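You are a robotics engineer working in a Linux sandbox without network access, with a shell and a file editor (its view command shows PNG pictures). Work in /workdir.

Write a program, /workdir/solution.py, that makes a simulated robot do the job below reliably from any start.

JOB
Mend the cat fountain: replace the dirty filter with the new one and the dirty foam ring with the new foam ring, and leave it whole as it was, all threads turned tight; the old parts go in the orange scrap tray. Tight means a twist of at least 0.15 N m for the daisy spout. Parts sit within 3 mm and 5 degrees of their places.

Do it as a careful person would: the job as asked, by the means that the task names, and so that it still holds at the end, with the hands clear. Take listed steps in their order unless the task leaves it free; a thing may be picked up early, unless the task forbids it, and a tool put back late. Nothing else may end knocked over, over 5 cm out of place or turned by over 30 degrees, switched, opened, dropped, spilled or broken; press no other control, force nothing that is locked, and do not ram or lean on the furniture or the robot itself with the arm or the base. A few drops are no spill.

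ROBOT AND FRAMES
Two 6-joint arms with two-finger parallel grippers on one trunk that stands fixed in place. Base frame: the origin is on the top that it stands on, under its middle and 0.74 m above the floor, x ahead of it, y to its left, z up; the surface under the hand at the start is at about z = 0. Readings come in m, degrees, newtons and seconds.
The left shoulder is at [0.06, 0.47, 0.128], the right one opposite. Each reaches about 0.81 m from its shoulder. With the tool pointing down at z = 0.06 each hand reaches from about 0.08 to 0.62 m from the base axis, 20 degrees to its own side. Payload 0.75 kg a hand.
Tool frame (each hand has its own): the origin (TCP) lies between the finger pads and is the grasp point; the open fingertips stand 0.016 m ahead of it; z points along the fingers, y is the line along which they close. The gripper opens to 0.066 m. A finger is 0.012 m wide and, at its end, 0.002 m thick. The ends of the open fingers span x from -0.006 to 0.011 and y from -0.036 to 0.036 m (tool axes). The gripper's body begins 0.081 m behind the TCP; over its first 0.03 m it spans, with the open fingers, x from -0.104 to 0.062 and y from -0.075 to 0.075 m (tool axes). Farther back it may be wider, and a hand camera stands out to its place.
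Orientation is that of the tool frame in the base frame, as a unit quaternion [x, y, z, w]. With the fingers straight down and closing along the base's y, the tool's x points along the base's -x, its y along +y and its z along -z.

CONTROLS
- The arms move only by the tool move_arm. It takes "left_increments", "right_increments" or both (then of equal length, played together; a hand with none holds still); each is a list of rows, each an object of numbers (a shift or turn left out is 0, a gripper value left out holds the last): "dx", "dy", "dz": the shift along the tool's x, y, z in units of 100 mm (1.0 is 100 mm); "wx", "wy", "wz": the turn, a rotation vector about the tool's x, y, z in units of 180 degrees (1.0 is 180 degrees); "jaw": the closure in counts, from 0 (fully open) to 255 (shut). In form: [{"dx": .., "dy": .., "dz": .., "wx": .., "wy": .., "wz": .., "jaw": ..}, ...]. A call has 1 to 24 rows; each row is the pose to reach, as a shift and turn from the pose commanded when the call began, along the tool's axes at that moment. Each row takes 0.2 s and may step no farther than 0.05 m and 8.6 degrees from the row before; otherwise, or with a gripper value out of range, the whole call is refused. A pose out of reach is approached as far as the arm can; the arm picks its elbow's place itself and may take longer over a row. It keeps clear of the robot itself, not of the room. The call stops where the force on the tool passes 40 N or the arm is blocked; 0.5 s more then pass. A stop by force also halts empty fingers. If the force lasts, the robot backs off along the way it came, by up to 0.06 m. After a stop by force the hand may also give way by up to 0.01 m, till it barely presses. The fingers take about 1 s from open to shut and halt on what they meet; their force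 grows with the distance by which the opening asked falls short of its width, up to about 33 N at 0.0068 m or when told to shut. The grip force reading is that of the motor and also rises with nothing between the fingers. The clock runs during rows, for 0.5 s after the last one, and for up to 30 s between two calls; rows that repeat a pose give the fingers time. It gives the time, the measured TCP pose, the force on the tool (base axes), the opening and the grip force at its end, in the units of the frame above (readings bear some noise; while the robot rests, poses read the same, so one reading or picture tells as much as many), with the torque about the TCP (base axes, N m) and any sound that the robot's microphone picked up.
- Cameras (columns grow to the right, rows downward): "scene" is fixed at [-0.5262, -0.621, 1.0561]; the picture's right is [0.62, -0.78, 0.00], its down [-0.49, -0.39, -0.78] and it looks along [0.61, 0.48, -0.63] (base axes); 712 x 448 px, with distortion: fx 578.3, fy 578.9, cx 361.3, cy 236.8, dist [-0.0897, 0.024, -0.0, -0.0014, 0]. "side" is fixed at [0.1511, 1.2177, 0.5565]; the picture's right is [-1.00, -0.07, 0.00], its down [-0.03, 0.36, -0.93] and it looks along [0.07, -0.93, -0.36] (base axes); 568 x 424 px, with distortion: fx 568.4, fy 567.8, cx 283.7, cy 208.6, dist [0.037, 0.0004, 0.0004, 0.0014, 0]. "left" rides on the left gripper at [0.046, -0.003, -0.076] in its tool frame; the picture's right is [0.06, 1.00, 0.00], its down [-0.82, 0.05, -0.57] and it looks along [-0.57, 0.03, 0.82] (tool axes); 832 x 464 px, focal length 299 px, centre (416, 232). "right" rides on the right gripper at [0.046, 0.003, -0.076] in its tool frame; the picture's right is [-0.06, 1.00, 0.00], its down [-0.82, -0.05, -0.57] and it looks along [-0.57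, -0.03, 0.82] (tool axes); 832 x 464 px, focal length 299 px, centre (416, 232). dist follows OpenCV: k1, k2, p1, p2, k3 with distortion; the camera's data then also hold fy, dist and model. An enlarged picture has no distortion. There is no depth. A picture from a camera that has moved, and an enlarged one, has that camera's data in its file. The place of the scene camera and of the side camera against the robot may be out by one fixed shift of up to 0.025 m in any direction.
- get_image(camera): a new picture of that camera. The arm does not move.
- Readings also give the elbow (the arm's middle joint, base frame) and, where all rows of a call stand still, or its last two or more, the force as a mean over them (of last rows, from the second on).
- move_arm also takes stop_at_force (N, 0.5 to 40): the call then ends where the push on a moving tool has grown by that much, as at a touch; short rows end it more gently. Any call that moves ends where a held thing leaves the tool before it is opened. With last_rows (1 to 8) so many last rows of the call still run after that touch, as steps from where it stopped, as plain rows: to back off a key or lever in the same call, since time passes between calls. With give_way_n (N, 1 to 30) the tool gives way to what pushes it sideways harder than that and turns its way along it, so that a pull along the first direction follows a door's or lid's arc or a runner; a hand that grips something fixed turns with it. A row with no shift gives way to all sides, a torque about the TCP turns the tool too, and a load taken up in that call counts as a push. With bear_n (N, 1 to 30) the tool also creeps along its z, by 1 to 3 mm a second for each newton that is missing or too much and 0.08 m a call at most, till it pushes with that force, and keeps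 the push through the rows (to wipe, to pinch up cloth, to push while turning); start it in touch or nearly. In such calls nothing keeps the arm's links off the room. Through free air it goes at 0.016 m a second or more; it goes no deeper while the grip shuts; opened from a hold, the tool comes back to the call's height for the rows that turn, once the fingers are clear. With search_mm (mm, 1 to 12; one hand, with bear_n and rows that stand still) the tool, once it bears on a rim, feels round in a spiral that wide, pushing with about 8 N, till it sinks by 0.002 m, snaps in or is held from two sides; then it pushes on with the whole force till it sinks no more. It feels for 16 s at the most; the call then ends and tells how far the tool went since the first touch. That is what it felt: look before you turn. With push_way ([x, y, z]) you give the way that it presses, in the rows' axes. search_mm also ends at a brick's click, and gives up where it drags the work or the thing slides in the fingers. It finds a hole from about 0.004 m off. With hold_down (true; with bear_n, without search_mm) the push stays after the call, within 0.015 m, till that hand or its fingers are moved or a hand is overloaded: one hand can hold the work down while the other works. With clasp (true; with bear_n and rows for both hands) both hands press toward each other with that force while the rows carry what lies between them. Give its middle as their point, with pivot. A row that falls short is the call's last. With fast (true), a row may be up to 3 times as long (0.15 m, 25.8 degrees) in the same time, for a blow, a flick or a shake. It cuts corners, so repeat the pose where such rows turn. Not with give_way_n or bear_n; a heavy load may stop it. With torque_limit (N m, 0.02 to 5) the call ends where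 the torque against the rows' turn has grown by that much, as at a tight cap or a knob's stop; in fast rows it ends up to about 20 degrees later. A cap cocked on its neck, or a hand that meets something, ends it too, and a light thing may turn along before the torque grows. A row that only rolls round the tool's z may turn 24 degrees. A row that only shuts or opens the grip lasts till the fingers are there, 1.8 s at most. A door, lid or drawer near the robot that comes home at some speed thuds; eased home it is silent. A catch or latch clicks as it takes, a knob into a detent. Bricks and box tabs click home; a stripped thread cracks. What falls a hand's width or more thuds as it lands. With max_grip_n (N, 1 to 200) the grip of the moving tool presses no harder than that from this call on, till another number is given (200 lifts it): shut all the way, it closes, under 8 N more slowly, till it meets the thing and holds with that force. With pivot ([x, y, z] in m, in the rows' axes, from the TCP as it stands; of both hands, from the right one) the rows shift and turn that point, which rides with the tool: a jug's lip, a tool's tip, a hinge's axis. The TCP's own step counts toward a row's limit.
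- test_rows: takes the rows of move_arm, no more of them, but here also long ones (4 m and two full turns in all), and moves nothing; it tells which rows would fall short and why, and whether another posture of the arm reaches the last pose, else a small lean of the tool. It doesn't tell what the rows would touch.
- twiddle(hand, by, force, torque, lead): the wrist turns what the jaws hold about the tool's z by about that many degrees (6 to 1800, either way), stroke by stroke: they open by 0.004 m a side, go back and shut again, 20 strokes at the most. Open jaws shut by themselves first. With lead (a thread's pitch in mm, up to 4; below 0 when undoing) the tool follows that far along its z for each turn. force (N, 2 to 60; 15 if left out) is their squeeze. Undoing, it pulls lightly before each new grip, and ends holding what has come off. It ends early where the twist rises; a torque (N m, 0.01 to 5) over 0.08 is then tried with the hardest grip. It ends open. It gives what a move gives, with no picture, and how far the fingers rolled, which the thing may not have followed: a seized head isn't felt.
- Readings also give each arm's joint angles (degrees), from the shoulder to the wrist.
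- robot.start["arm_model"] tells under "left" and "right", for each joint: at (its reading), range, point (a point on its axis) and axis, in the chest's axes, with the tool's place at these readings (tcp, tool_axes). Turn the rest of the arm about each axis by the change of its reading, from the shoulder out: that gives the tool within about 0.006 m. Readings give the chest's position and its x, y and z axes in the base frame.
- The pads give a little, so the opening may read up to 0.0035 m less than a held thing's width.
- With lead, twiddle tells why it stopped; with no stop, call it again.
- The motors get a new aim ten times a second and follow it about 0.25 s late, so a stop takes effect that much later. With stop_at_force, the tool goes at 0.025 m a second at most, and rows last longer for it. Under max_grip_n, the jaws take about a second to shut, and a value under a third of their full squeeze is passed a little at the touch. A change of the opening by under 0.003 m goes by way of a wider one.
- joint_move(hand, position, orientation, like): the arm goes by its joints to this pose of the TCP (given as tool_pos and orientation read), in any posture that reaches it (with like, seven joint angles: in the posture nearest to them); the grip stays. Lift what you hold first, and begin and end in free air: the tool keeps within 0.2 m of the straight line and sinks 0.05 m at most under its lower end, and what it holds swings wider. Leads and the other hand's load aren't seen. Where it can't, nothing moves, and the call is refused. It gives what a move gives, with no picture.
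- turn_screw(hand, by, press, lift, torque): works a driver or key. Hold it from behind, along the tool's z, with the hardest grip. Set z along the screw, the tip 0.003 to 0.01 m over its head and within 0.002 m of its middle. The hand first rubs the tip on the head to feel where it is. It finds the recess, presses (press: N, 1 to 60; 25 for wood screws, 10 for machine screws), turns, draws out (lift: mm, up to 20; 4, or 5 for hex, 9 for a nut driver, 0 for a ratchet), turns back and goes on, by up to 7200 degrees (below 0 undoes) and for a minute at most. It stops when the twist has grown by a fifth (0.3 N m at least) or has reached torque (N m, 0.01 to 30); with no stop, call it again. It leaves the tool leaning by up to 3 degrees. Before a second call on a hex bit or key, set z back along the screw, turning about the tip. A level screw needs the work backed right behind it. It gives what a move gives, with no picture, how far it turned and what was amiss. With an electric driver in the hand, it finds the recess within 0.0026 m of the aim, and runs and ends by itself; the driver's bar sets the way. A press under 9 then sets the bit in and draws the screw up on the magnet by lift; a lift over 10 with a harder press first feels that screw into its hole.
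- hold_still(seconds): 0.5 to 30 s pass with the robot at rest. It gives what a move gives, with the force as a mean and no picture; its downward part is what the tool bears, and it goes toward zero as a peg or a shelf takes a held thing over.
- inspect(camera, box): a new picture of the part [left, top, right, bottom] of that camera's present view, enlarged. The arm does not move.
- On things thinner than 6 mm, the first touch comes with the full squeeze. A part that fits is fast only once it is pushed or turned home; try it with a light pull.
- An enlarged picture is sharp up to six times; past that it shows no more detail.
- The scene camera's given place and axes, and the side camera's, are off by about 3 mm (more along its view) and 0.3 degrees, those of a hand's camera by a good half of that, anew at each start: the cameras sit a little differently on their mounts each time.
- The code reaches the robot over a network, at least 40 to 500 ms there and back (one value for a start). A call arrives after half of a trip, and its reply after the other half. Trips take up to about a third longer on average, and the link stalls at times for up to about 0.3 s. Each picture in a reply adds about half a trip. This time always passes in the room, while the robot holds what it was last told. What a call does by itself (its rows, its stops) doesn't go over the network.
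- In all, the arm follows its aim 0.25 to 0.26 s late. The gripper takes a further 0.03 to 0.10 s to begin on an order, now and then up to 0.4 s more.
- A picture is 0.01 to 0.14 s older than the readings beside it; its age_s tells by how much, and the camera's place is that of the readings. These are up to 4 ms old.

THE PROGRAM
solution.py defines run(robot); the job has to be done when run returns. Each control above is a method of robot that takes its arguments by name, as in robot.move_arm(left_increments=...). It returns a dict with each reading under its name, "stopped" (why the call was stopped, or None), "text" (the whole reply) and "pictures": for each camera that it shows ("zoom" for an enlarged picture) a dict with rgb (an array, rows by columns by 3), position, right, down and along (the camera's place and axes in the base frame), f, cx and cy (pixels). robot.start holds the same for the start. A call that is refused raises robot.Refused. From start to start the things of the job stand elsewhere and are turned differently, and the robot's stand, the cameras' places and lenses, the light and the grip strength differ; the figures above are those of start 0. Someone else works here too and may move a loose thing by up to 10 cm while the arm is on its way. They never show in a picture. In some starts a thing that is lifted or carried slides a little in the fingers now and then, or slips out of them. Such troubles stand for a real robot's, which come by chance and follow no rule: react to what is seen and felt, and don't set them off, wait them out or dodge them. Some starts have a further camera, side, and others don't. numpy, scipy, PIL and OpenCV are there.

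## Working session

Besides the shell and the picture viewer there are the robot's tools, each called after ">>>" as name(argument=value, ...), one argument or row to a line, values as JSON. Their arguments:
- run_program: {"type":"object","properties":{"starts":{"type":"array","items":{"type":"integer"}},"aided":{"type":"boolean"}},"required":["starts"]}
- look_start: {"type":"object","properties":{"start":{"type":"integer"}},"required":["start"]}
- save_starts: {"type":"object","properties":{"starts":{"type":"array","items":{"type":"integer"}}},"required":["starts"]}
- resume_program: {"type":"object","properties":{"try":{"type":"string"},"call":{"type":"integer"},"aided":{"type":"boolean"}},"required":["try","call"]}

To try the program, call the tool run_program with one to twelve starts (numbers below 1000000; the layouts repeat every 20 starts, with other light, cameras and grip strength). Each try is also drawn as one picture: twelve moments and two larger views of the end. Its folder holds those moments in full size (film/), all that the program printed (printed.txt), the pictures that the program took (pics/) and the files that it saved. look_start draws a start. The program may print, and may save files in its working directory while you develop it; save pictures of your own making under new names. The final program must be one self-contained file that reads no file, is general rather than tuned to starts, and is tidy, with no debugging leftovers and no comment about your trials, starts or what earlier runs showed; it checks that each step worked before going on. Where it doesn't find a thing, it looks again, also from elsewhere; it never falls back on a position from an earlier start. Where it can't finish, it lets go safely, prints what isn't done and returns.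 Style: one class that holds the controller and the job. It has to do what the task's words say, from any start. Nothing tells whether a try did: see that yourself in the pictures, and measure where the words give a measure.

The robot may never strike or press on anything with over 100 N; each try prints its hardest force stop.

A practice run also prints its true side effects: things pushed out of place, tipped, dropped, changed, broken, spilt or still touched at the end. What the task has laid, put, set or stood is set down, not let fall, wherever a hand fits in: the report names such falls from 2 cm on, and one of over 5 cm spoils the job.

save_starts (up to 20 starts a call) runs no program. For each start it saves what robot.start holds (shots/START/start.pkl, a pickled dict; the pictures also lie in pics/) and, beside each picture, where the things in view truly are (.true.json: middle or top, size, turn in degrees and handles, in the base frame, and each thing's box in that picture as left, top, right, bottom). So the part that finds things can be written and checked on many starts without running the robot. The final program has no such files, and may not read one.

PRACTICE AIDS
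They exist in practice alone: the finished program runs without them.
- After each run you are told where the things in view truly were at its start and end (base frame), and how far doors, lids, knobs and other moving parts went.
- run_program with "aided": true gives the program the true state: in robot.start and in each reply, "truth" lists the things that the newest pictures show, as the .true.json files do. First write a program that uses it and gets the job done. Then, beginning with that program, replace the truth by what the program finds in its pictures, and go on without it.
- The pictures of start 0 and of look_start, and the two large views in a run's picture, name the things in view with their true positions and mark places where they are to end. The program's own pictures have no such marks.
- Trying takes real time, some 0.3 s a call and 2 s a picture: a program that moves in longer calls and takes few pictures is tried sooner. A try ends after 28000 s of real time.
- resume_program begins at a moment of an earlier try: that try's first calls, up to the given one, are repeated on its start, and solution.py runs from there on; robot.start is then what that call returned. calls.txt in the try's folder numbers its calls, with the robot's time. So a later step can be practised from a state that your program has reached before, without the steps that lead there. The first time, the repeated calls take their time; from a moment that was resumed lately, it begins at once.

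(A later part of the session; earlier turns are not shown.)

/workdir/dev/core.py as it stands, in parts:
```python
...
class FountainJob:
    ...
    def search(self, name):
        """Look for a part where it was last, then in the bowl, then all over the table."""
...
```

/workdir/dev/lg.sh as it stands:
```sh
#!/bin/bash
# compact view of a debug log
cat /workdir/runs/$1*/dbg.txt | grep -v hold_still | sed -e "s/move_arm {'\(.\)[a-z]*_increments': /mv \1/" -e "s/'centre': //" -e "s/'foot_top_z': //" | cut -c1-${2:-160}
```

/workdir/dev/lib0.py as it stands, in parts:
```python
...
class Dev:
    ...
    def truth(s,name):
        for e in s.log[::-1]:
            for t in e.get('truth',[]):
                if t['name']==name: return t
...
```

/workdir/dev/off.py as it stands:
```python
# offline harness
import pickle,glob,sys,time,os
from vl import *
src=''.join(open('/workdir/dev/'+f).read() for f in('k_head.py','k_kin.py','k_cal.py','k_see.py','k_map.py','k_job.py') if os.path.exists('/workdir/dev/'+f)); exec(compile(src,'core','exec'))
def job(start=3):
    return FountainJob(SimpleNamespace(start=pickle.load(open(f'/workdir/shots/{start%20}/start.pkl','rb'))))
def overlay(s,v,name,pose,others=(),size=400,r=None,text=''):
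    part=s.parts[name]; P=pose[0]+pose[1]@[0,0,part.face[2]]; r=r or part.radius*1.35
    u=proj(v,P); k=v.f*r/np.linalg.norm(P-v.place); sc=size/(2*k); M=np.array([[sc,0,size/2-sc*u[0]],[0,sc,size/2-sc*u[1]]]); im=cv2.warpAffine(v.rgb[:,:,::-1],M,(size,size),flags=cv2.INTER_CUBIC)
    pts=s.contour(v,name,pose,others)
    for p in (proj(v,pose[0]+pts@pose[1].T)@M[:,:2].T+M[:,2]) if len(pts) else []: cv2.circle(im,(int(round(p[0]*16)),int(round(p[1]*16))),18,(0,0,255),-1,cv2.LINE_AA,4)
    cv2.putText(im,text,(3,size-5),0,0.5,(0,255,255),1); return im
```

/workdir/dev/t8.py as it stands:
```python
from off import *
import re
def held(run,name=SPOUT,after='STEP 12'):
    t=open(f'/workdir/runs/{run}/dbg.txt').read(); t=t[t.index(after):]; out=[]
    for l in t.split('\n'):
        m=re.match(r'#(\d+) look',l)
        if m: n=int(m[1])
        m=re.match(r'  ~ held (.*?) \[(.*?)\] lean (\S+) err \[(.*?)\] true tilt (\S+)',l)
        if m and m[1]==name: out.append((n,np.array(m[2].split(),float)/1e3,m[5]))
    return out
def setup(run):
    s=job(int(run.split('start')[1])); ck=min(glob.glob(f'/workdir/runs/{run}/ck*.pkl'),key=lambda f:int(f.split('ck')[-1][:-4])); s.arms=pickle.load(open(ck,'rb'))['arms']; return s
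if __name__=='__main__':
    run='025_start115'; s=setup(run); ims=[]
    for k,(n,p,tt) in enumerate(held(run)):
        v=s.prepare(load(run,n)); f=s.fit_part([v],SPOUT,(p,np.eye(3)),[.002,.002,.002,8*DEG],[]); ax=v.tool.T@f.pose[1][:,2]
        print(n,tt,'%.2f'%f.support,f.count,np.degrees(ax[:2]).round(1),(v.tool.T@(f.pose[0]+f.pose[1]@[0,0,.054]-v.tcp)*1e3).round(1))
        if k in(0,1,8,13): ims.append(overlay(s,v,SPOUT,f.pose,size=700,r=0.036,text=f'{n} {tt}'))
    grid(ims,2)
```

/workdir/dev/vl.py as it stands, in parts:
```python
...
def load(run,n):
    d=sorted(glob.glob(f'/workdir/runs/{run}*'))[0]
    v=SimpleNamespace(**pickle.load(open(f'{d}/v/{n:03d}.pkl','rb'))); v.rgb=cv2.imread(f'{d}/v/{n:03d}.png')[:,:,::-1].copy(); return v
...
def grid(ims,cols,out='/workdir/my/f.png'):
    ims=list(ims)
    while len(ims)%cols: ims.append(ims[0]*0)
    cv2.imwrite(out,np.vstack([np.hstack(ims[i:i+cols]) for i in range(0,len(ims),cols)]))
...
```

```bash
cd /workdir/dev; python t7.py 2>&1 | cut -c1-170; cat t10.py; cat t9.py | head -40
```

```text
022_start1
   LOWER 10.2 foot@entry(tool xy) [0.7 0.6] z 105.0 vis err [-1.3 -0.1] tilt 1 in_hand [ 0.5 -0.7 52.7] maxF 12
   LOWER 10.3 foot@entry(tool xy) [0.1 0. ] z 105.6 vis err [-0.8 -0.1] tilt 1 in_hand [ 0.5 -0.7 52.5] maxF 13
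   LOWER -1.7 foot@entry(tool xy) [-0.3 -1.4] z 103.0 vis err [-0.7 -0.5] tilt 1 in_hand [ 0.6 -0.7 52.5] maxF 17
022_start14
   LOWER -2.0 foot@entry(tool xy) [-0.9  0.7] z 105.7 vis err [-0.5  1.4] tilt 0 in_hand [-1.2  0.6 51.1] maxF 18
022_start19
   LOWER 11.5 foot@entry(tool xy) [ 1.2 -0.1] z 105.1 vis err [-1.9  0.2] tilt 1 in_hand [ 0.1  0.8 53.5] maxF 17
   LOWER 10.9 foot@entry(tool xy) [ 0.6 -0.2] z 102.9 vis err [-1.4  0.3] tilt 1 in_hand [ 0.   0.7 53.5] maxF 18
   LOWER 11.2 foot@entry(tool xy) [1.1 1.2] z 103.8 vis err [-1.9 -0.1] tilt 1 in_hand [-0.   0.7 53.5] maxF 20
   LOWER 11.4 foot@entry(tool xy) [ 1.3 -0.3] z 104.0 vis err [-0.4 -0.2] tilt 1 in_hand [ 0.   0.7 53.5] maxF 14
   LOWER 10.7 foot@entry(tool xy) [ 0.2 -1.7] z 103.9 vis err [-0.6 -0.1] tilt 1 in_hand [-0.   0.7 53.5] maxF 17
   LOWER -3.0 foot@entry(tool xy) [-0.8 -0.9] z 104.4 vis err [-0.7 -0.4] tilt 2 in_hand [-0.   0.7 53.5] maxF 14
022_start4
   LOWER -2.4 foot@entry(tool xy) [ 0.6 -0. ] z 104.8 vis err [-2.6 -0.1] tilt 1 in_hand [ 0.7 -0.8 53.1] maxF 16
025_start100
   LOWER -2.8 foot@entry(tool xy) [1.3 0.1] z 105.1 vis err [-1.4  0.8] tilt 0 in_hand [ 0.2 -0.1 51.2] maxF 22
025_start105
   LOWER -2.6 foot@entry(tool xy) [-0.4  0.2] z 103.9 vis err [0.1 0.4] tilt 1 in_hand [-1.4  0.9 51. ] maxF 18
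025_start106
   LOWER 9.8 foot@entry(tool xy) [ 1.4 -0. ] z 106.4 vis err [-1.2 -0. ] tilt 1 in_hand [-0.3  0.  53. ] maxF 14
   LOWER 11.2 foot@entry(tool xy) [-0.2 -0.5] z 104.5 vis err [-0.9  0.7] tilt 1 in_hand [-0.3  0.  52.8] maxF 15
   LOWER 10.0 foot@entry(tool xy) [ 0.4 -2.8] z 103.5 vis err [-1.3  0.7] tilt 1 in_hand [-0.4  0.  52.8] maxF 18
   LOWER -4.0 foot@entry(tool xy) [-1.  -0.7] z 101.7 vis err [-1.1  0.7] tilt 1 in_hand [-0.3  0.  52.7] maxF 17
025_start107
   LOWER -2.8 foot@entry(tool xy) [0.5 0.9] z 102.9 vis err [-1.8  1. ] tilt 1 in_hand [ 0.4  1.  51.8] maxF 16
025_start110
   LOWER 10.7 foot@entry(tool xy) [-3.7  0.9] z 104.6 vis err [-1.1 -0.2] tilt 0 in_hand [ 0.1  0.9 51.3] maxF 11
   LOWER 10.5 foot@entry(tool xy) [1.2 0.3] z 102.9 vis err [-1.   0.4] tilt 1 in_hand [ 0.2  1.  51.1] maxF 23
   LOWER 19.9 foot@entry(tool xy) [1.6 1.7] z 104.4 vis err [-1.3 -0. ] tilt 0 in_hand [ 0.   1.  51.1] maxF 19
   LOWER 11.0 foot@entry(tool xy) [ 2.6 -0.9] z 105.9 vis err [-0.9 -0.4] tilt 0 in_hand [ 0.1  1.  51. ] maxF 14
   LOWER 10.6 foot@entry(tool xy) [-0.6 -2.8] z 103.8 vis err [-1.6  0.1] tilt 1 in_hand [ 0.1  1.  51. ] maxF 12
   LOWER -2.9 foot@entry(tool xy) [-0.6  0.6] z 104.6 vis err [-1.1 -0.5] tilt 0 in_hand [ 0.1  1.  51. ] maxF 17
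025_start111
   LOWER -2.7 foot@entry(tool xy) [ 1.  -0.8] z 105.5 vis err [-1.2 -0.3] tilt 2 in_hand [-0.3  0.7 52.1] maxF 13
025_start112
   LOWER 10.1 foot@entry(tool xy) [-0.  -0.7] z 104.5 vis err [-1.   0.4] tilt 0 in_hand [ 1.  -1.2 53.2] maxF 15
   LOWER 10.2 foot@entry(tool xy) [-0.4  0.6] z 103.7 vis err [-0.7  0.6] tilt 1 in_hand [ 1.  -1.2 53.1] maxF 17
   LOWER 9.9 foot@entry(tool xy) [ 0.6 -1.6] z 106.0 vis err [-1.1 -0.4] tilt 1 in_hand [ 1.  -1.2 53.1] maxF 15
   LOWER -3.1 foot@entry(tool xy) [-1.5 -1.3] z 106.1 vis err [-1.1 -0.3] tilt 1 in_hand [ 1.  -1.2 52.9] maxF 18
025_start115
   LOWER 10.3 foot@entry(tool xy) [ 1.8 -0.1] z 105.1 vis err [-1.8  0.7] tilt 0 in_hand [-2.   1.1 50.4] maxF 19
   LOWER 10.3 foot@entry(tool xy) [-0.8 -0.4] z 105.1 vis err [-1.1  1.1] tilt 1 in_hand [-1.9  1.1 50.2] maxF 12
   LOWER 10.0 foot@entry(tool xy) [ 0.5 -1.4] z 102.5 vis err [-0.9  0.5] tilt 1 in_hand [-1.8  1.1 50.2] maxF 19
   LOWER 9.7 foot@entry(tool xy) [-1. -2.] z 105.6 vis err [-0.   0.3] tilt 4 in_hand [-1.6  1.1 50.5] maxF 11
   LOWER 9.0 foot@entry(tool xy) [-2.3  1.8] z 103.0 vis err [0.2 0.8] tilt 4 in_hand [-1.7  1.1 50.6] maxF 13
   LOWER 8.0 foot@entry(tool xy) [-0.2  1.5] z 106.3 vis err [1.1 1.3] tilt 6 in_hand [-1.4  1.2 50.6] maxF 13
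   LOWER 7.8 foot@entry(tool xy) [2.  0.3] z 105.8 vis err [1.7 0.3] tilt 8 in_hand [-1.2  1.2 50.5] maxF 14
025_start118
   LOWER 10.9 foot@entry(tool xy) [ 0.1 -0.1] z 105.7 vis err [ 0.  -0.5] tilt 2 in_hand [-0.8 -0.4 53.7] maxF 17
   LOWER -3.0 foot@entry(tool xy) [-1.  -0.4] z 104.2 vis err [0.7 0. ] tilt 3 in_hand [-0.6 -0.4 53.8] maxF 18
from t8 import *
cases=pickle.load(open('spout_cases.pkl','rb')); S={r:setup(r) for r in {c[0] for c in cases}}
V=[(S[r].prepare(load(r,n)),p,r) for r,n,p in cases]; s=S[cases[0][0]]
def model(x,extra):
    r0,z0,r1,z1,r2,z2,r3,z3=x
    return dict(PARTS[SPOUT],profile=[(6,0),(9,0),(9,40),(28,46.7),(28,54),(r0,z0),(r1,z1),(r2,z2),(r3,z3),(r3,30),(6,30)],marks=[(r3,z3),(r0,z0)]+([(r2,z2)] if extra else []),zone=(0,12,z0+.5))
def ev(x,extra,spread=8):
    s.parts[SPOUT]=s.new_part(**model(x,extra)); out=[]
    for v,p,r in V:
        f=s.fit_part([v],SPOUT,p,[.002,.002,.002,spread*DEG],[],windows=(3,2,1.5,1.2,1.2)); ax=v.tool.T@(f.pose[1][:,2]-p[1][:,2])
        out.append(np.r_[f.support,np.degrees(ax[:2]),v.tool.T@(f.pose[0]+f.pose[1]@[0,0,.054]-p[0]-p[1]@[0,0,.054])*1e3,v.tool.T@(f.pose[0]-p[0])*1e3])
    out=np.array(out); return out
if __name__=='__main__':
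  np.set_printoptions(precision=2)
  for x,e in (([11,52,11.2,54,9.7,56.6,3,58.6],0),([10.7,53.1,10.9,55.1,9.45,57.7,2.92,59.7],0),([10.7,53.1,10.9,55.1,9.45,57.7,2.92,59.7],1),([10.8,53.1,10.8,56,10.3,57,3,59.7],1),([10.8,53.1,10.8,56.5,10.5,57,3,59.7],1),([10.8,53.1,10.8,56.5,10.5,57,3,59.7],0),([11,53,10.8,56.5,10.5,57,3,59.5],1)):
    o=ev(x,e); print(x,e,'\n   mean',o.mean(0),'\n   std ',o.std(0))
from t8 import *
def looks(run,a,b):
    t=open(f'/workdir/runs/{run}/dbg.txt').read(); t=t[t.index(a):]; t=t[:t.index(b)]
    return [(int(m[1]),np.array(m[2].split(','),float)/1e3) for m in re.finditer(r'#(\d+) look \w+\n  dashes \(\d+, \[(.*?)\]',t)]
runs=[d.split('/')[-1] for d in sorted(glob.glob('/workdir/runs/025_start*'))]
cases=[]
for run in runs:
    s=setup(run); L=looks(run,'> unscrew','> set_down')[:3]; out=[]
    for k,(n,p) in enumerate(L):
        v=s.prepare(load(run,n)); d=s.find_dashes(v,np.r_[p[:2],.064]); z=.082+k*.00275
        if d is None: continue
        foot=d.pose[0]+d.pose[1]@[0,0,z-.064]
        f=s.fit_part([v],SPOUT,(foot,d.pose[1]),[.002,.002,.002,8*DEG],[],windows=(4,3,2,1.5,1.2,1.2,1.2)); ax=v.tool.T@(f.pose[1][:,2]-d.pose[1][:,2])
        top=v.tool.T@(f.pose[0]+f.pose[1]@[0,0,.054]-foot-d.pose[1]@[0,0,.054])*1e3
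        out.append('%.2f tilt %s top %s'%(f.support,np.degrees(ax[:2]).round(1),top.round(1))); cases.append((run,n,(foot,d.pose[1])))
    print(run[9:],' | '.join(out))
pickle.dump(cases,open('spout_cases.pkl','wb'))
```

```bash
cd /workdir/dev; cat sheet.py; cat v1.py; cat vl.py; cat t8.py; grep -n -A12 '> slip_on' ../runs/025_start115/dbg.txt | tail -15 | cut -c1-200
```

```text
import sys,cv2,numpy as np,glob
def sheet(files,out,cols=3,w=660):
    ims=[]
    for f in files:
        i=cv2.imread(f); h=int(w*464/832); s=min(w/i.shape[1],h/i.shape[0]); i=cv2.resize(i,None,fx=s,fy=s,interpolation=cv2.INTER_AREA)
        t=np.zeros((h,w,3),np.uint8); t[:min(h,i.shape[0]),:min(w,i.shape[1])]=i[:h,:w]
        cv2.putText(t,f.split('/')[-1][:-4],(5,h-8),0,0.6,(0,255,255),2); ims.append(t)
    while len(ims)%cols: ims.append(ims[0]*0)
    cv2.imwrite(out,np.vstack([np.hstack(ims[i:i+cols]) for i in range(0,len(ims),cols)]))
if __name__=='__main__':
    sheet(sys.argv[3:],'/workdir/my/f.png',int(sys.argv[1]),int(sys.argv[2]))
from vl import *
import sys,glob
r=sys.argv[1]; hand=sys.argv[2]; a,b=int(sys.argv[3]),int(sys.argv[4]); cols=int(sys.argv[5]) if len(sys.argv)>5 else 4
fs=sorted(int(f.split('/')[-1][:-4]) for f in glob.glob(f'/workdir/runs/{r}/v/*.png')); ims=[]; W=1560//cols
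for n in fs:
    if a<=n<=b:
        v=load(r,n)
        if hand in('any',v.hand):
            im=cv2.resize(v.rgb[:,:,::-1],(W,W*464//832),interpolation=cv2.INTER_AREA); cv2.putText(im,f'{n}',(5,im.shape[0]-6),0,0.6,(0,255,255),2); ims.append(im)
grid(ims[:cols*5],cols)
import pickle,cv2,numpy as np,glob
from types import SimpleNamespace
np.set_printoptions(precision=4,suppress=True,linewidth=200)
def load(run,n):
    d=sorted(glob.glob(f'/workdir/runs/{run}*'))[0]
    v=SimpleNamespace(**pickle.load(open(f'{d}/v/{n:03d}.pkl','rb'))); v.rgb=cv2.imread(f'{d}/v/{n:03d}.png')[:,:,::-1].copy(); return v
def cam(v): return dict(C=v.place,Rc=v.axes,f=v.f,cx=v.centre[0]+.5,cy=v.centre[1]+.5,rgb=v.rgb)
def proj(v,P):
    l=(np.asarray(P)-v.place)@v.axes.T; return l[...,:2]/l[...,2:]*v.f+v.centre
def crop(v,P,r,size=480,circles=(),c=None):
    u=proj(v,P); k=v.f*r/np.linalg.norm(np.asarray(P)-v.place); s=size/(2*k)
    M=np.array([[s,0,size/2-s*u[0]],[0,s,size/2-s*u[1]]]); im=cv2.warpAffine(v.rgb[:,:,::-1],M,(size,size),flags=cv2.INTER_CUBIC)
    for q in circles:
        rr,z=q[:2]; cc=q[2] if len(q)>2 else (c if c is not None else P)
        a=np.arange(36)*np.pi/18; w=proj(v,np.c_[cc[0]+rr*np.cos(a),cc[1]+rr*np.sin(a),0*a+z])@M[:,:2].T+M[:,2]
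        for p in w: cv2.circle(im,(int(round(p[0]*16)),int(round(p[1]*16))),16,(0,0,255),-1,cv2.LINE_AA,4)
    return im
def grid(ims,cols,out='/workdir/my/f.png'):
    ims=list(ims)
    while len(ims)%cols: ims.append(ims[0]*0)
    cv2.imwrite(out,np.vstack([np.hstack(ims[i:i+cols]) for i in range(0,len(ims),cols)]))
def scatter(x,y,c=None,title='',size=(300,300),xl=None,yl=None):
    x=np.asarray(x,float); y=np.asarray(y,float); W,H=size; im=np.full((H,W,3),255,np.uint8)
    xl=xl or (x.min()-1e-6,x.max()+1e-6); yl=yl or (y.min()-1e-6,y.max()+1e-6)
    X=lambda v:int(20+(v-xl[0])/(xl[1]-xl[0])*(W-30)); Y=lambda v:int(H-20-(v-yl[0])/(yl[1]-yl[0])*(H-40))
    cv2.line(im,(X(0),0),(X(0),H),(200,200,200)); cv2.line(im,(0,Y(0)),(W,Y(0)),(200,200,200))
    for i in range(len(x)):
        k=0 if c is None else c[i]; cv2.circle(im,(X(x[i]),Y(y[i])),2,(int(max(0,-k)*255),int((1-abs(k))*160),int(max(0,k)*255)),-1)
    cv2.putText(im,title,(3,12),0,0.42,(0,0,0)); cv2.putText(im,'x %.3g..%.3g y %.3g..%.3g'%(*xl,*yl),(3,H-4),0,0.4,(0,0,0)); cv2.rectangle(im,(0,0),(W-1,H-1),(0,0,0)); return im
from off import *
import re
def held(run,name=SPOUT,after='STEP 12'):
    t=open(f'/workdir/runs/{run}/dbg.txt').read(); t=t[t.index(after):]; out=[]
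    for l in t.split('\n'):
        m=re.match(r'#(\d+) look',l)
        if m: n=int(m[1])
        m=re.match(r'  ~ held (.*?) \[(.*?)\] lean (\S+) err \[(.*?)\] true tilt (\S+)',l)
        if m and m[1]==name: out.append((n,np.array(m[2].split(),float)/1e3,m[5]))
    return out
def setup(run):
    s=job(int(run.split('start')[1])); ck=min(glob.glob(f'/workdir/runs/{run}/ck*.pkl'),key=lambda f:int(f.split('ck')[-1][:-4])); s.arms=pickle.load(open(ck,'rb'))['arms']; return s
if __name__=='__main__':
    run='025_start115'; s=setup(run); ims=[]
    for k,(n,p,tt) in enumerate(held(run)):
        v=s.prepare(load(run,n)); f=s.fit_part([v],SPOUT,(p,np.eye(3)),[.002,.002,.002,8*DEG],[]); ax=v.tool.T@f.pose[1][:,2]
        print(n,tt,'%.2f'%f.support,f.count,np.degrees(ax[:2]).round(1),(v.tool.T@(f.pose[0]+f.pose[1]@[0,0,.054]-v.tcp)*1e3).round(1))
        if k in(0,1,8,13): ims.append(overlay(s,v,SPOUT,f.pose,size=700,r=0.036,text=f'{n} {tt}'))
    grid(ims,2)
1015-#656 t=1089 move_arm {'left_increments': 1} p [272.6 142.4 138.4] tilt [-0.2  0.1] yaw 13 F [-1.1, 0.2, 4.9] Mz -0.03 gap 38.6 32.8 
--
1079:> slip_on left t=1146
1080-  easiest left daisy spout [270. 145. 143.] yaw -53 z [ 0.01 -0.01 -1.  ] crowd 0.00
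1081-#698 t=1150 move_arm {'left_increments': 8} p [269.7 144.6 173.1] tilt [ 0.3 -1. ] yaw -54 F [-6.9, 10.6, -5.2] Mz -0.04 gap 51.3 17.9 
1082-#699 t=1152 move_arm {'left_increments': 9} p [270.4 144.1 172.3] tilt [ 0.1 -0.8] yaw -251 F [-4.9, 6.2, -0.9] Mz 0.0 gap 51.3 18.1 
1083-#700 t=1154 move_arm {'left_increments': 1} p [274.7 140.4 170.8] tilt [ 0.  -0.1] yaw -250 F [-7.3, 10.2, -4.5] Mz -0.03 gap 51.3 18.5 
1084-#701 hold_still {'seconds': 0.5} 
1085-#702 look left
1086-  fit daisy spout 1 5 ('sup 0.83 n 51 like 0.90', [274.9, 142.8, 120.6], '0.7')
1087-  ~ held daisy spout [274.9 142.8 120.6] lean 0.7 err [ 1.9  2.8 -1.4] true tilt 0 yaw 95.0
1088-  in_hand [-2.   1.1 50.4] [-0.6 -0. ]
1089-  dashes (7, [273.3, 143.4, 64.1], '0.2')
1090-  ~ see True bowl [273.2 143.4   0. ] lean 0.0 err [3.2 1.4 0. ] true tilt 0 yaw -143.0
1091-#703 t=1158 move_arm {'left_increments': 8} p [275.  140.6 164.2] tilt [-0.6  0.4] yaw -250 F [1.8, -2.6, -1.4] Mz 0.01 gap 51.3 18.3 
```

```bash
cd /workdir/dev; python -c "
from vl import *
v=load('025_start115',702); im=v.rgb[:,:,::-1]
v2=load('025_start112',int(__import__('re').findall(r'#(\d+) look',open('/workdir/runs/025_start112/dbg.txt').read().split('> slip_on')[-1])[0]))
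grid([im,v2.rgb[:,:,::-1]],2)
"
```

```text
(no output)
```

View /workdir/my/f.png

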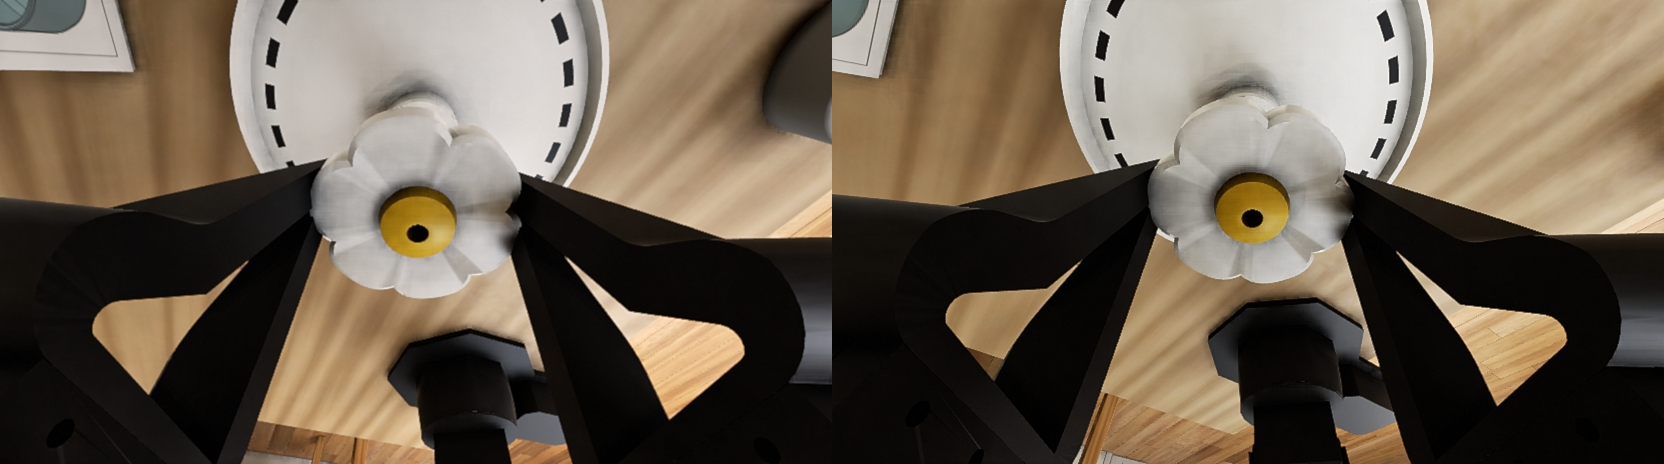

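```bash
cd /workdir/dev; for d in ../runs/025_start*; do echo $(basename $d); grep -E '~ tray|> find_tray' $d/dbg.txt | cut -c1-150 | grep tray\ [TF]; done; grep -A14 '> find_tray' ../runs/025_start100/dbg.txt | grep -E 'look|tray'
```

```text
025_start100
  ~ tray True (array([ 0.282, -0.036,  0.004]), 96) [0.279, -0.038, 0.013] 95.0
  ~ tray True (array([ 0.278, -0.036,  0.004]), 96) [0.279, -0.038, 0.013] 95.0
  ~ tray True (array([ 0.302, -0.008,  0.004]), 4) [0.279, -0.038, 0.013] 95.0
  ~ tray True (array([ 0.278, -0.032,  0.004]), 96) [0.279, -0.038, 0.013] 96.0
  ~ tray True (array([ 0.282, -0.032,  0.004]), 96) [0.279, -0.038, 0.013] 96.0
025_start105
  ~ tray True (array([ 0.214, -0.264,  0.004]), 92) [0.21, -0.26, 0.013] -90.0
  ~ tray True (array([ 0.218, -0.26 ,  0.004]), 92) [0.21, -0.26, 0.013] -90.0
  ~ tray True (array([ 0.222, -0.26 ,  0.004]), 92) [0.211, -0.26, 0.013] -90.0
025_start106
  ~ tray True (array([ 0.218, -0.264,  0.004]), 92) [0.21, -0.26, 0.013] -90.0
  ~ tray True (array([ 0.218, -0.26 ,  0.004]), 92) [0.21, -0.26, 0.013] -90.0
  ~ tray True (array([ 0.226, -0.256,  0.004]), 92) [0.216, -0.257, 0.013] -90.0
025_start107
  ~ tray True (array([ 0.206, -0.212,  0.004]), 88) [0.21, -0.21, 0.013] -90.0
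  ~ tray True (array([ 0.206, -0.212,  0.004]), 92) [0.21, -0.21, 0.013] -90.0
  ~ tray True (array([ 0.206, -0.208,  0.004]), 88) [0.212, -0.209, 0.013] -90.0
025_start108
  ~ tray True (array([ 0.306, -0.12 ,  0.004]), 0) [0.31, -0.116, 0.013] -178.0
  ~ tray True (array([ 0.306, -0.12 ,  0.004]), 0) [0.31, -0.116, 0.013] -178.0
  ~ tray True (array([ 0.306, -0.116,  0.004]), 0) [0.31, -0.116, 0.013] -178.0
025_start110
  ~ tray True (array([ 0.262, -0.26 ,  0.004]), 88) [0.26, -0.26, 0.013] -90.0
  ~ tray True (array([ 0.262, -0.26 ,  0.004]), 92) [0.26, -0.26, 0.013] -90.0
  ~ tray True (array([ 0.262, -0.26 ,  0.004]), 92) [0.26, -0.26, 0.013] -90.0
025_start111
  ~ tray True (array([ 0.158, -0.264,  0.004]), 88) [0.16, -0.26, 0.013] -90.0
  ~ tray True (array([ 0.162, -0.26 ,  0.004]), 92) [0.16, -0.26, 0.013] -90.0
  ~ tray True (array([ 0.162, -0.26 ,  0.004]), 88) [0.163, -0.26, 0.013] -90.0
025_start112
  ~ tray True (array([ 0.31 , -0.216,  0.004]), 88) [0.31, -0.21, 0.013] -90.0
  ~ tray True (array([ 0.31 , -0.224,  0.004]), 92) [0.31, -0.21, 0.013] -90.0
  ~ tray True (array([ 0.314, -0.22 ,  0.004]), 92) [0.31, -0.21, 0.013] -90.0
025_start115
  ~ tray True (array([ 0.266, -0.208,  0.004]), 92) [0.26, -0.21, 0.013] -90.0
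  ~ tray True (array([ 0.266, -0.22 ,  0.004]), 92) [0.26, -0.21, 0.013] -90.0
  ~ tray True (array([ 0.266, -0.22 ,  0.004]), 92) [0.26, -0.21, 0.013] -90.0
025_start116
  ~ tray True (array([ 0.25 , -0.108,  0.004]), 120) [0.246, -0.102, 0.013] 119.0
  ~ tray True (array([ 0.246, -0.104,  0.004]), 116) [0.246, -0.102, 0.013] 119.0
  ~ tray True (array([ 0.246, -0.104,  0.004]), 116) [0.246, -0.102, 0.013] 119.0
025_start117
  ~ tray True (array([ 0.266, -0.26 ,  0.004]), 92) [0.26, -0.26, 0.013] -90.0
  ~ tray True (array([ 0.266, -0.264,  0.004]), 92) [0.26, -0.26, 0.013] -90.0
  ~ tray True (array([ 0.266, -0.26 ,  0.004]), 92) [0.26, -0.26, 0.013] -90.0
025_start118
  ~ tray True (array([ 0.306, -0.164,  0.004]), 92) [0.31, -0.16, 0.013] -90.0
  ~ tray True (array([ 0.306, -0.172,  0.004]), 92) [0.31, -0.16, 0.013] -90.0
  ~ tray True (array([ 0.31 , -0.176,  0.004]), 92) [0.311, -0.16, 0.013] -90.0
> find_tray left t=434
#281 look left
  ~ tray True (array([ 0.278, -0.036,  0.004]), 96) [0.279, -0.038, 0.013] 95.0
#284 look left
> find_tray left t=505
#332 look left
  ~ tray True (array([ 0.302, -0.008,  0.004]), 4) [0.279, -0.038, 0.013] 95.0
#335 look left
> find_tray left t=587
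#388 look left
  ~ tray True (array([ 0.278, -0.032,  0.004]), 96) [0.279, -0.038, 0.013] 96.0
#391 look left
> find_tray right t=670
#436 look right
  ~ tray True (array([ 0.282, -0.032,  0.004]), 96) [0.279, -0.038, 0.013] 96.0
#439 look right
```

```bash
cd /workdir/dev; python -c "
from vl import *
import re
ims=[]
for r in ('100','118','112','106'):
    t=open(f'/workdir/runs/025_start{r}/dbg.txt').read()
    ns=[int(re.search(r'#(\d+) look',x)[1]) for x in t.split('> find_tray')[1:3]]
    n2=[int(re.findall(r'#(\d+) look',x)[1]) for x in t.split('> find_tray')[1:3]]
    for n in (ns[1],n2[1]):
        v=load('025_start'+r,n); ims.append(cv2.resize(v.rgb[:,:,::-1],(416,232),interpolation=cv2.INTER_AREA))
grid(ims,4)
"
```

```text
(no output)
```

View /workdir/my/f.png

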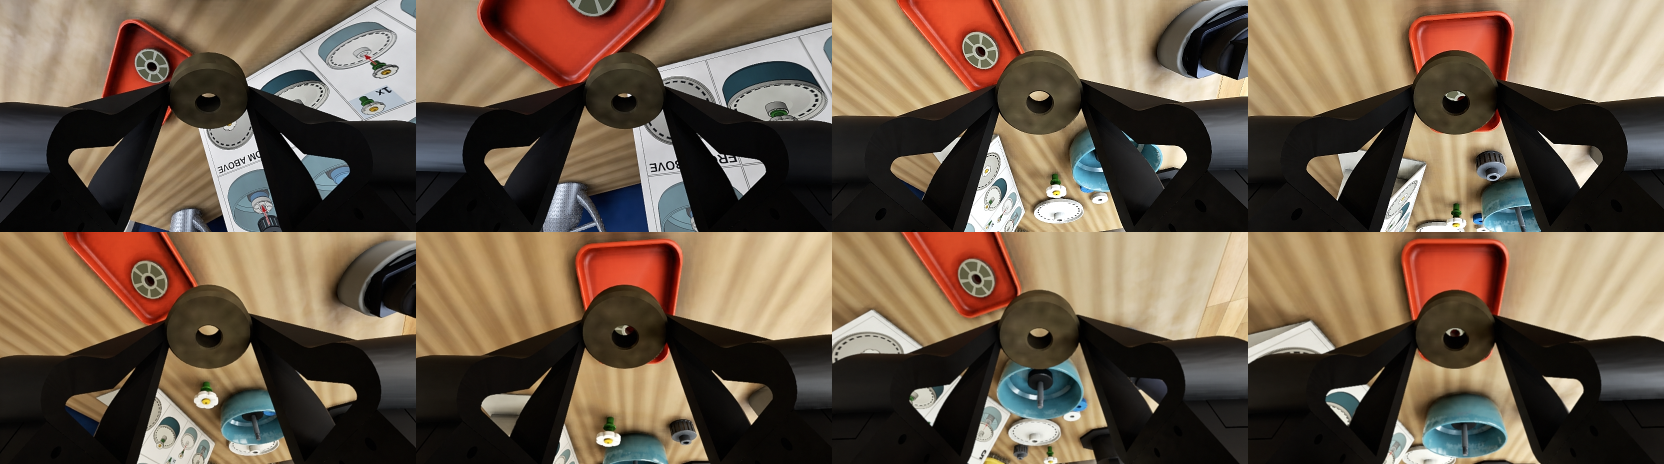

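```bash
cd /workdir/dev; ./lg.sh 025_start117 175 | awk '/STEP 8/{f=1} f' | head -60
```

```text
@ STEP 8 put on the new foam ring #537 t=821 cpu=59 01:11
> pick left new foam ring t=821
> approach left new foam ring t=821
#538 t=822 mv l2, 'max_grip_n': 200} p [120.   36.2 137. ] tilt [-0.6  0.5] yaw -83 F [0.5, -2.5, -6.1] Mz -0.01 gap 65.8 0.1 
  easiest left new foam ring [262. 110.  30.] yaw 59 z [-0.11 -0.22 -0.97] crowd 6.72
#539 t=828 mv l24} p [286.3  93.7 136.9] tilt [ -6.  -13.5] yaw 59 F [9.1, -11.4, 0.3] Mz -0.12 gap 65.8 0.0 
#541 look left
#542 t=831 mv l2} p [234.9 122.8 138.6] tilt [ -5.9 -13.8] yaw 59 F [7.7, -11.3, 0.8] Mz -0.07 gap 65.8 0.1 
#544 look left
  fit new foam ring 2 1 ('sup 0.68 n 152 like 0.94', [269.4, 87.9, 8.8], '4.3')
  fit new foam ring 2 18 ('sup 0.69 n 148 like 0.93', [268.4, 85.7, 8.6], '6.5')
  ~ see True new foam ring [268.4  85.7   8.6] lean 6.5 err [ 1.4 -2.3 -2.4] true tilt 1 yaw -71.0
  easiest left new foam ring [271.  93.  29.] yaw 73 z [-0.15 -0.41 -0.9 ] crowd 7.35
#545 t=836 mv l7} p [300.6  82.7 138.7] tilt [ -8.3 -24.5] yaw 73 F [-9.5, 10.7, -1.5] Mz -0.25 gap 65.8 0.1 
#547 look left
#548 t=839 mv l5} p [242.1 101.  138.2] tilt [ -8.7 -24.4] yaw 73 F [9.6, -11.5, 0.4] Mz -0.15 gap 65.8 0.1 
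#550 look left
  fit new foam ring 2 1 ('sup 0.76 n 149 like 0.93', [269.1, 86.8, 9.8], '0.7')
  ~ see True new foam ring [269.1  86.8   9.8] lean 0.7 err [ 2.1 -1.2 -1.2] true tilt 1 yaw -71.0
  easiest left new foam ring [273.  83.  31.] yaw -46 z [-0.24  0.25 -0.94] crowd 5.01
#551 t=846 mv l24} p [249.5  62.1 137.4] tilt [-15.8  12.6] yaw -43 F [-10.1, 18.5, -4.2] Mz 0.07 gap 65.8 0.0 
#552 t=848 mv l2} p [249.6  61.  136.8] tilt [-14.1  13.9] yaw -47 F [-4.2, 9.3, -1.1] Mz 0.04 gap 65.8 0.1 
#554 look left
#555 t=851 mv l5} p [293.9 102.2 133.4] tilt [-14.2  13.9] yaw -46 F [12.4, -19.3, 2.9] Mz 0.02 gap 65.8 0.1 
#557 look left
  fit new foam ring 2 1 ('sup 0.79 n 162 like 0.92', [269.2, 86.9, 8.6], '1.4')
  ~ see True new foam ring [269.2  86.9   8.6] lean 1.4 err [ 2.2 -1.1 -2.4] true tilt 1 yaw -71.0
#558 t=853 mv l2, 'max_grip_n': 200} p [294.1 103.  133.4] tilt [-14.2  13.9] yaw -46 F [10.3, -16.5, 0.5] Mz 0.02 gap 65.8 0.1 
#559 t=856 mv l12} p [272.2  81.4  98.6] tilt [-14.   14.1] yaw -46 F [2.4, -4.5, -1.3] Mz -0.01 gap 65.8 0.1 
#560 t=859 mv l8} p [272.6  82.7  94.7] tilt [-13.8  14.2] yaw -46 F [2.0, -4.0, -2.7] Mz 0.02 gap 65.8 0.0 
#561 t=861 mv l8} p [273.   82.   97.7] tilt [-13.5  14.2] yaw -46 F [9.3, -15.8, 1.8] Mz -0.05 gap 65.8 0.1 
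#562 t=863 mv l8} p [273.2  82.1 100.5] tilt [-13.4  14. ] yaw -46 F [4.9, -9.1, -1.5] Mz 0.03 gap 65.8 0.1 
#564 look left
  fit new foam ring 3 1 ('sup 0.79 n 241 like 0.93', [269.3, 87.0, 8.2], '1.4')
  ~ see True new foam ring [269.3  87.    8.2] lean 1.4 err [ 2.3 -1.  -2.8] true tilt 1 yaw -71.0
#565 t=866 mv l2} p [272.9  83.9  93.7] tilt [-13.3  13.9] yaw -46 F [2.6, -4.8, 4.8] Mz -0.02 gap 65.8 0.2 
#566 t=867 mv l2} p [273.9  82.4  87.6] tilt [-13.2  13.6] yaw -46 F [2.2, -3.3, 5.3] Mz 0.0 gap 65.8 0.1 
#567 t=868 mv l2} p [274.   82.9  85.4] tilt [-13.3  13.4] yaw -47 F [2.7, -4.9, 14.0] Mz -0.15 gap 65.6 0.0 
#568 t=869 mv l1} p [274.1  83.4  85.4] tilt [-13.4  13.5] yaw -47 F [3.8, -8.6, -1.6] Mz 0.01 gap 66.1 0.0 
  glide False [ 0.9  0.4 56.2]
@ TROUBLE in approach #568 Trouble('the fingers cannot get round the new foam ring')
@ RETRY
#569 t=871 mv l2, 'max_grip_n': 200} p [274.3  83.4  85.7] tilt [-13.4  13.6] yaw -47 F [-3.3, 5.6, -1.3] Mz 0.01 gap 66.1 0.0 
#570 t=873 mv l5} p [274.1  84.9 137.9] tilt [-13.4  13.5] yaw -47 F [-0.7, 0.1, -7.5] Mz -0.02 gap 66.1 0.0 
> pick left new foam ring t=873
> approach left new foam ring t=873
#571 t=874 mv l2, 'max_grip_n': 200} p [274.4  84.5 139.6] tilt [-13.2  13.4] yaw -47 F [-0.6, 0.4, -7.1] Mz -0.03 gap 66.1 0.0 
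  easiest left new foam ring [273.  83.  29.] yaw -46 z [-0.24  0.25 -0.94] crowd 5.01
#572 t=875 mv l2} p [251.8  64.9 140.1] tilt [-13.2  14. ] yaw -46 F [-10.2, 18.6, -5.4] Mz 0.04 gap 66.1 0.1 
#574 look left
#575 t=878 mv l2} p [293.6 105.2 137.2] tilt [-13.5  13.9] yaw -46 F [12.1, -18.6, 1.9] Mz 0.03 gap 66.1 0.0 
#577 look left
  fit new foam ring 2 1 ('sup 0.80 n 162 like 0.92', [269.3, 86.7, 8.6], '1.6')
  ~ see True new foam ring [269.3  86.7   8.6] lean 1.6 err [ 2.3 -0.3 -2.4] true tilt 1 yaw -71.0
#578 t=880 mv l2, 'max_grip_n': 200} p [293.7 105.9 136.6] tilt [-13.5  13.9] yaw -46 F [11.5, -16.2, 1.5] Mz 0.06 gap 66.1 0.1 
#579 t=884 mv l12} p [272.   84.3 102.7] tilt [-13.4  14.1] yaw -46 F [-2.3, 1.9, -3.0] Mz 0.06 gap 66.1 0.0 
#580 t=886 mv l8} p [273.9  85.   98. ] tilt [-14.   14.5] yaw -46 F [4.7, -7.9, -1.1] Mz -0.02 gap 66.1 0.0 
#581 t=888 mv l8} p [272.6  82.5 101.8] tilt [-13.3  14.3] yaw -47 F [-4.2, 6.9, -5.4] Mz 0.0 gap 66.1 0.0 
#582 t=890 mv l8} p [274.8  83.  100.7] tilt [-13.5  14. ] yaw -46 F [5.1, -8.2, -0.8] Mz -0.02 gap 66.1 0.0 
#584 look left
```

```bash
cd /workdir/dev; python -c "
from off import *
d=pickle.load(open('/workdir/runs/025_start117/ck537.pkl','rb')); print({k:v[0] for k,v in d['poses'].items()})
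for n in (400,460,500,530,564):
    fs=sorted(int(f.split('/')[-1][:-4]) for f in glob.glob('/workdir/runs/025_start117/v/*.png')); m=min(fs,key=lambda k:abs(k-n)); v=load('025_start117',m); print(m,v.truth['cat fountain']['centre'],v.truth['cat fountain']['yaw'],v.truth['new foam ring']['centre'])
grid([load('025_start117',n).rgb[:,:,::-1] for n in (557,564)],2)
"
```

```text
{'bowl': array([0.2934, 0.1525, 0.    ]), 'dirty foam ring': array([ 0.2691, -0.294 ,  0.0026]), 'dirty filter': array([ 0.2649, -0.2276,  0.0028]), 'cage': array([ 0.1293,  0.2386, -0.0027]), 'drinking dish': array([0.341 , 0.3883, 0.    ]), 'daisy spout': array([ 0.1208,  0.1395, -0.0006]), 'new foam ring': array([0.2607, 0.107 , 0.0087]), 'new filter': array([0.1201, 0.0375, 0.0002])}
410 [0.29, 0.153, 0.047] -24.0 [0.257, 0.108, 0.02]
458 [0.29, 0.153, 0.047] -24.0 [0.257, 0.108, 0.02]
501 [0.293, 0.138, 0.047] -14.0 [0.267, 0.088, 0.02]
537 [0.293, 0.138, 0.047] -14.0 [0.267, 0.088, 0.02]
564 [0.293, 0.138, 0.047] -14.0 [0.267, 0.088, 0.02]
```

View /workdir/my/f.png

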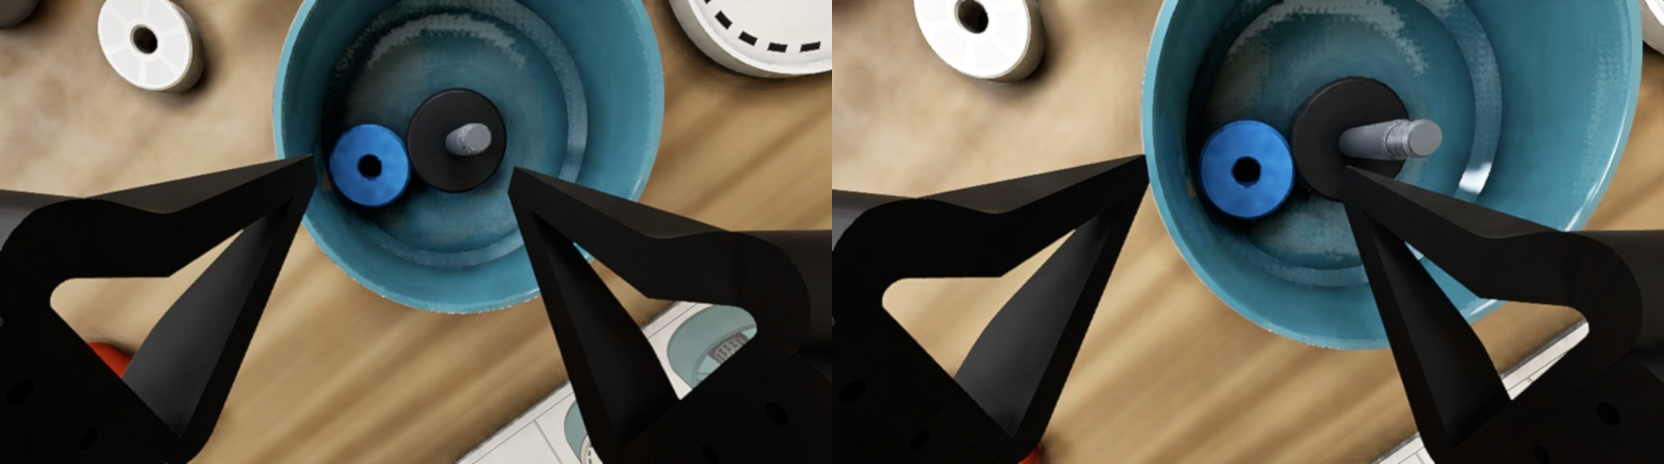

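```bash
cd /workdir/dev; grep -H '^@ TROUBLE' ../runs/02[0-5]_*/dbg.txt | sed -e 's/..\/runs\///' -e 's/\/dbg.txt//' | grep -v 'cannot get round\|reach' | cut -c1-140; ls ../runs/025_start107; cat ../runs/025_start107/printed.txt
```

```text
021_start3:@ TROUBLE in set_down #344 Trouble('something lies where the dirty filter was to go')
021_start3:@ TROUBLE in approach #588 Trouble('the new filter is no longer under the hand')
022_start10:@ TROUBLE in search #283 Trouble('the right hand has no way there')
022_start10:@ TROUBLE in search #299 Trouble('the right hand has no way there')
022_start10:@ TROUBLE in search #315 Trouble('the right hand has no way there')
022_start10:@ TROUBLE in search #331 Trouble('the right hand has no way there')
022_start16:@ TROUBLE in pick #512 Trouble('the left hand met something (stopped in row 3 (left hand): the held thing left the tool; the com
022_start16:@ TROUBLE in pick #545 Trouble('the left hand met something (stopped in row 3 (left hand): the held thing left the tool; the com
022_start16:@ TROUBLE in pick #577 Trouble('the left hand met something (stopped in row 3 (left hand): the held thing left the tool; the com
022_start16:@ TROUBLE in pick #616 Trouble('the left hand met something (stopped in row 3 (left hand): the held thing left the tool; the com
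022_start17:@ TROUBLE in pick #553 Trouble('the left hand met something (stopped in row 3 (left hand): the held thing left the tool; the com
022_start17:@ TROUBLE in pick #577 Trouble('the left hand met something (stopped in row 3 (left hand): the held thing left the tool; the com
022_start17:@ TROUBLE in pick #601 Trouble('the left hand met something (stopped in row 3 (left hand): the held thing left the tool; the com
022_start17:@ TROUBLE in slip_on #704 Trouble('the fountain is not where it was')
022_start17:@ TROUBLE in approach #733 Trouble('the left hand has no way there')
022_start17:@ TROUBLE in approach #735 Trouble('the left hand has no way there')
022_start17:@ TROUBLE in approach #737 Trouble('the left hand has no way there')
022_start19:@ TROUBLE in approach #365 Trouble('the new foam ring is no longer under the hand')
022_start8:@ TROUBLE in pick #418 Trouble('the left hand met something (stopped in row 3 (left hand): the held thing left the tool; the comm
022_start8:@ TROUBLE in pick #450 Trouble('the left hand met something (stopped in row 3 (left hand): the held thing left the tool; the comm
022_start8:@ TROUBLE in pick #481 Trouble('the left hand met something (stopped in row 3 (left hand): the held thing left the tool; the comm
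022_start8:@ TROUBLE in approach #489 Trouble('the left hand has no way there')
022_start9:@ TROUBLE in approach #699 Trouble('the left hand has no way there')
022_start9:@ TROUBLE in approach #701 Trouble('the left hand has no way there')
022_start9:@ TROUBLE in approach #703 Trouble('the left hand has no way there')
022_start9:@ TROUBLE in approach #705 Trouble('the left hand has no way there')
025_start100:@ TROUBLE in set_down #341 Trouble('something lies where the dirty foam ring was to go')
025_start107:@ TROUBLE in pick #556 Trouble('the left hand met something (stopped in row 8 (left hand): the held thing left the tool; the co
025_start111:@ TROUBLE in approach #548 Trouble('the drinking dish is no longer under the hand')
025_start112:@ TROUBLE in approach #318 Trouble('the dirty filter is no longer under the hand')
025_start115:@ TROUBLE in screw #935 Trouble('the fingers missed the daisy spout')
025_start115:@ TROUBLE in unscrew #961 Trouble('the fingers missed the daisy spout')
025_start115:@ TROUBLE in unscrew #985 Trouble('the fingers missed the daisy spout')
025_start115:@ TROUBLE in unscrew #1006 Trouble('the fingers missed the daisy spout')
025_start116:@ TROUBLE in pick #458 Trouble("the new foam ring does not come off the bowl's wall")
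025_start116:@ TROUBLE in pick #500 Trouble("the new foam ring does not come off the bowl's wall")
025_start117:@ TROUBLE in pick #481 Trouble("the new filter does not come off the bowl's wall")
calls.txt
ck174.pkl
ck218.pkl
ck262.pkl
ck312.pkl
ck363.pkl
ck426.pkl
ck482.pkl
ck538.pkl
ck616.pkl
ck716.pkl
ck75.pkl
dbg.txt
dyn.pkl
film
film.png
pics
printed.txt
solution.py
v
Trying again: the left hand met something (stopped in row 8 (left hand): the held thing left the tool; the commanded pose is now the measured one).
```

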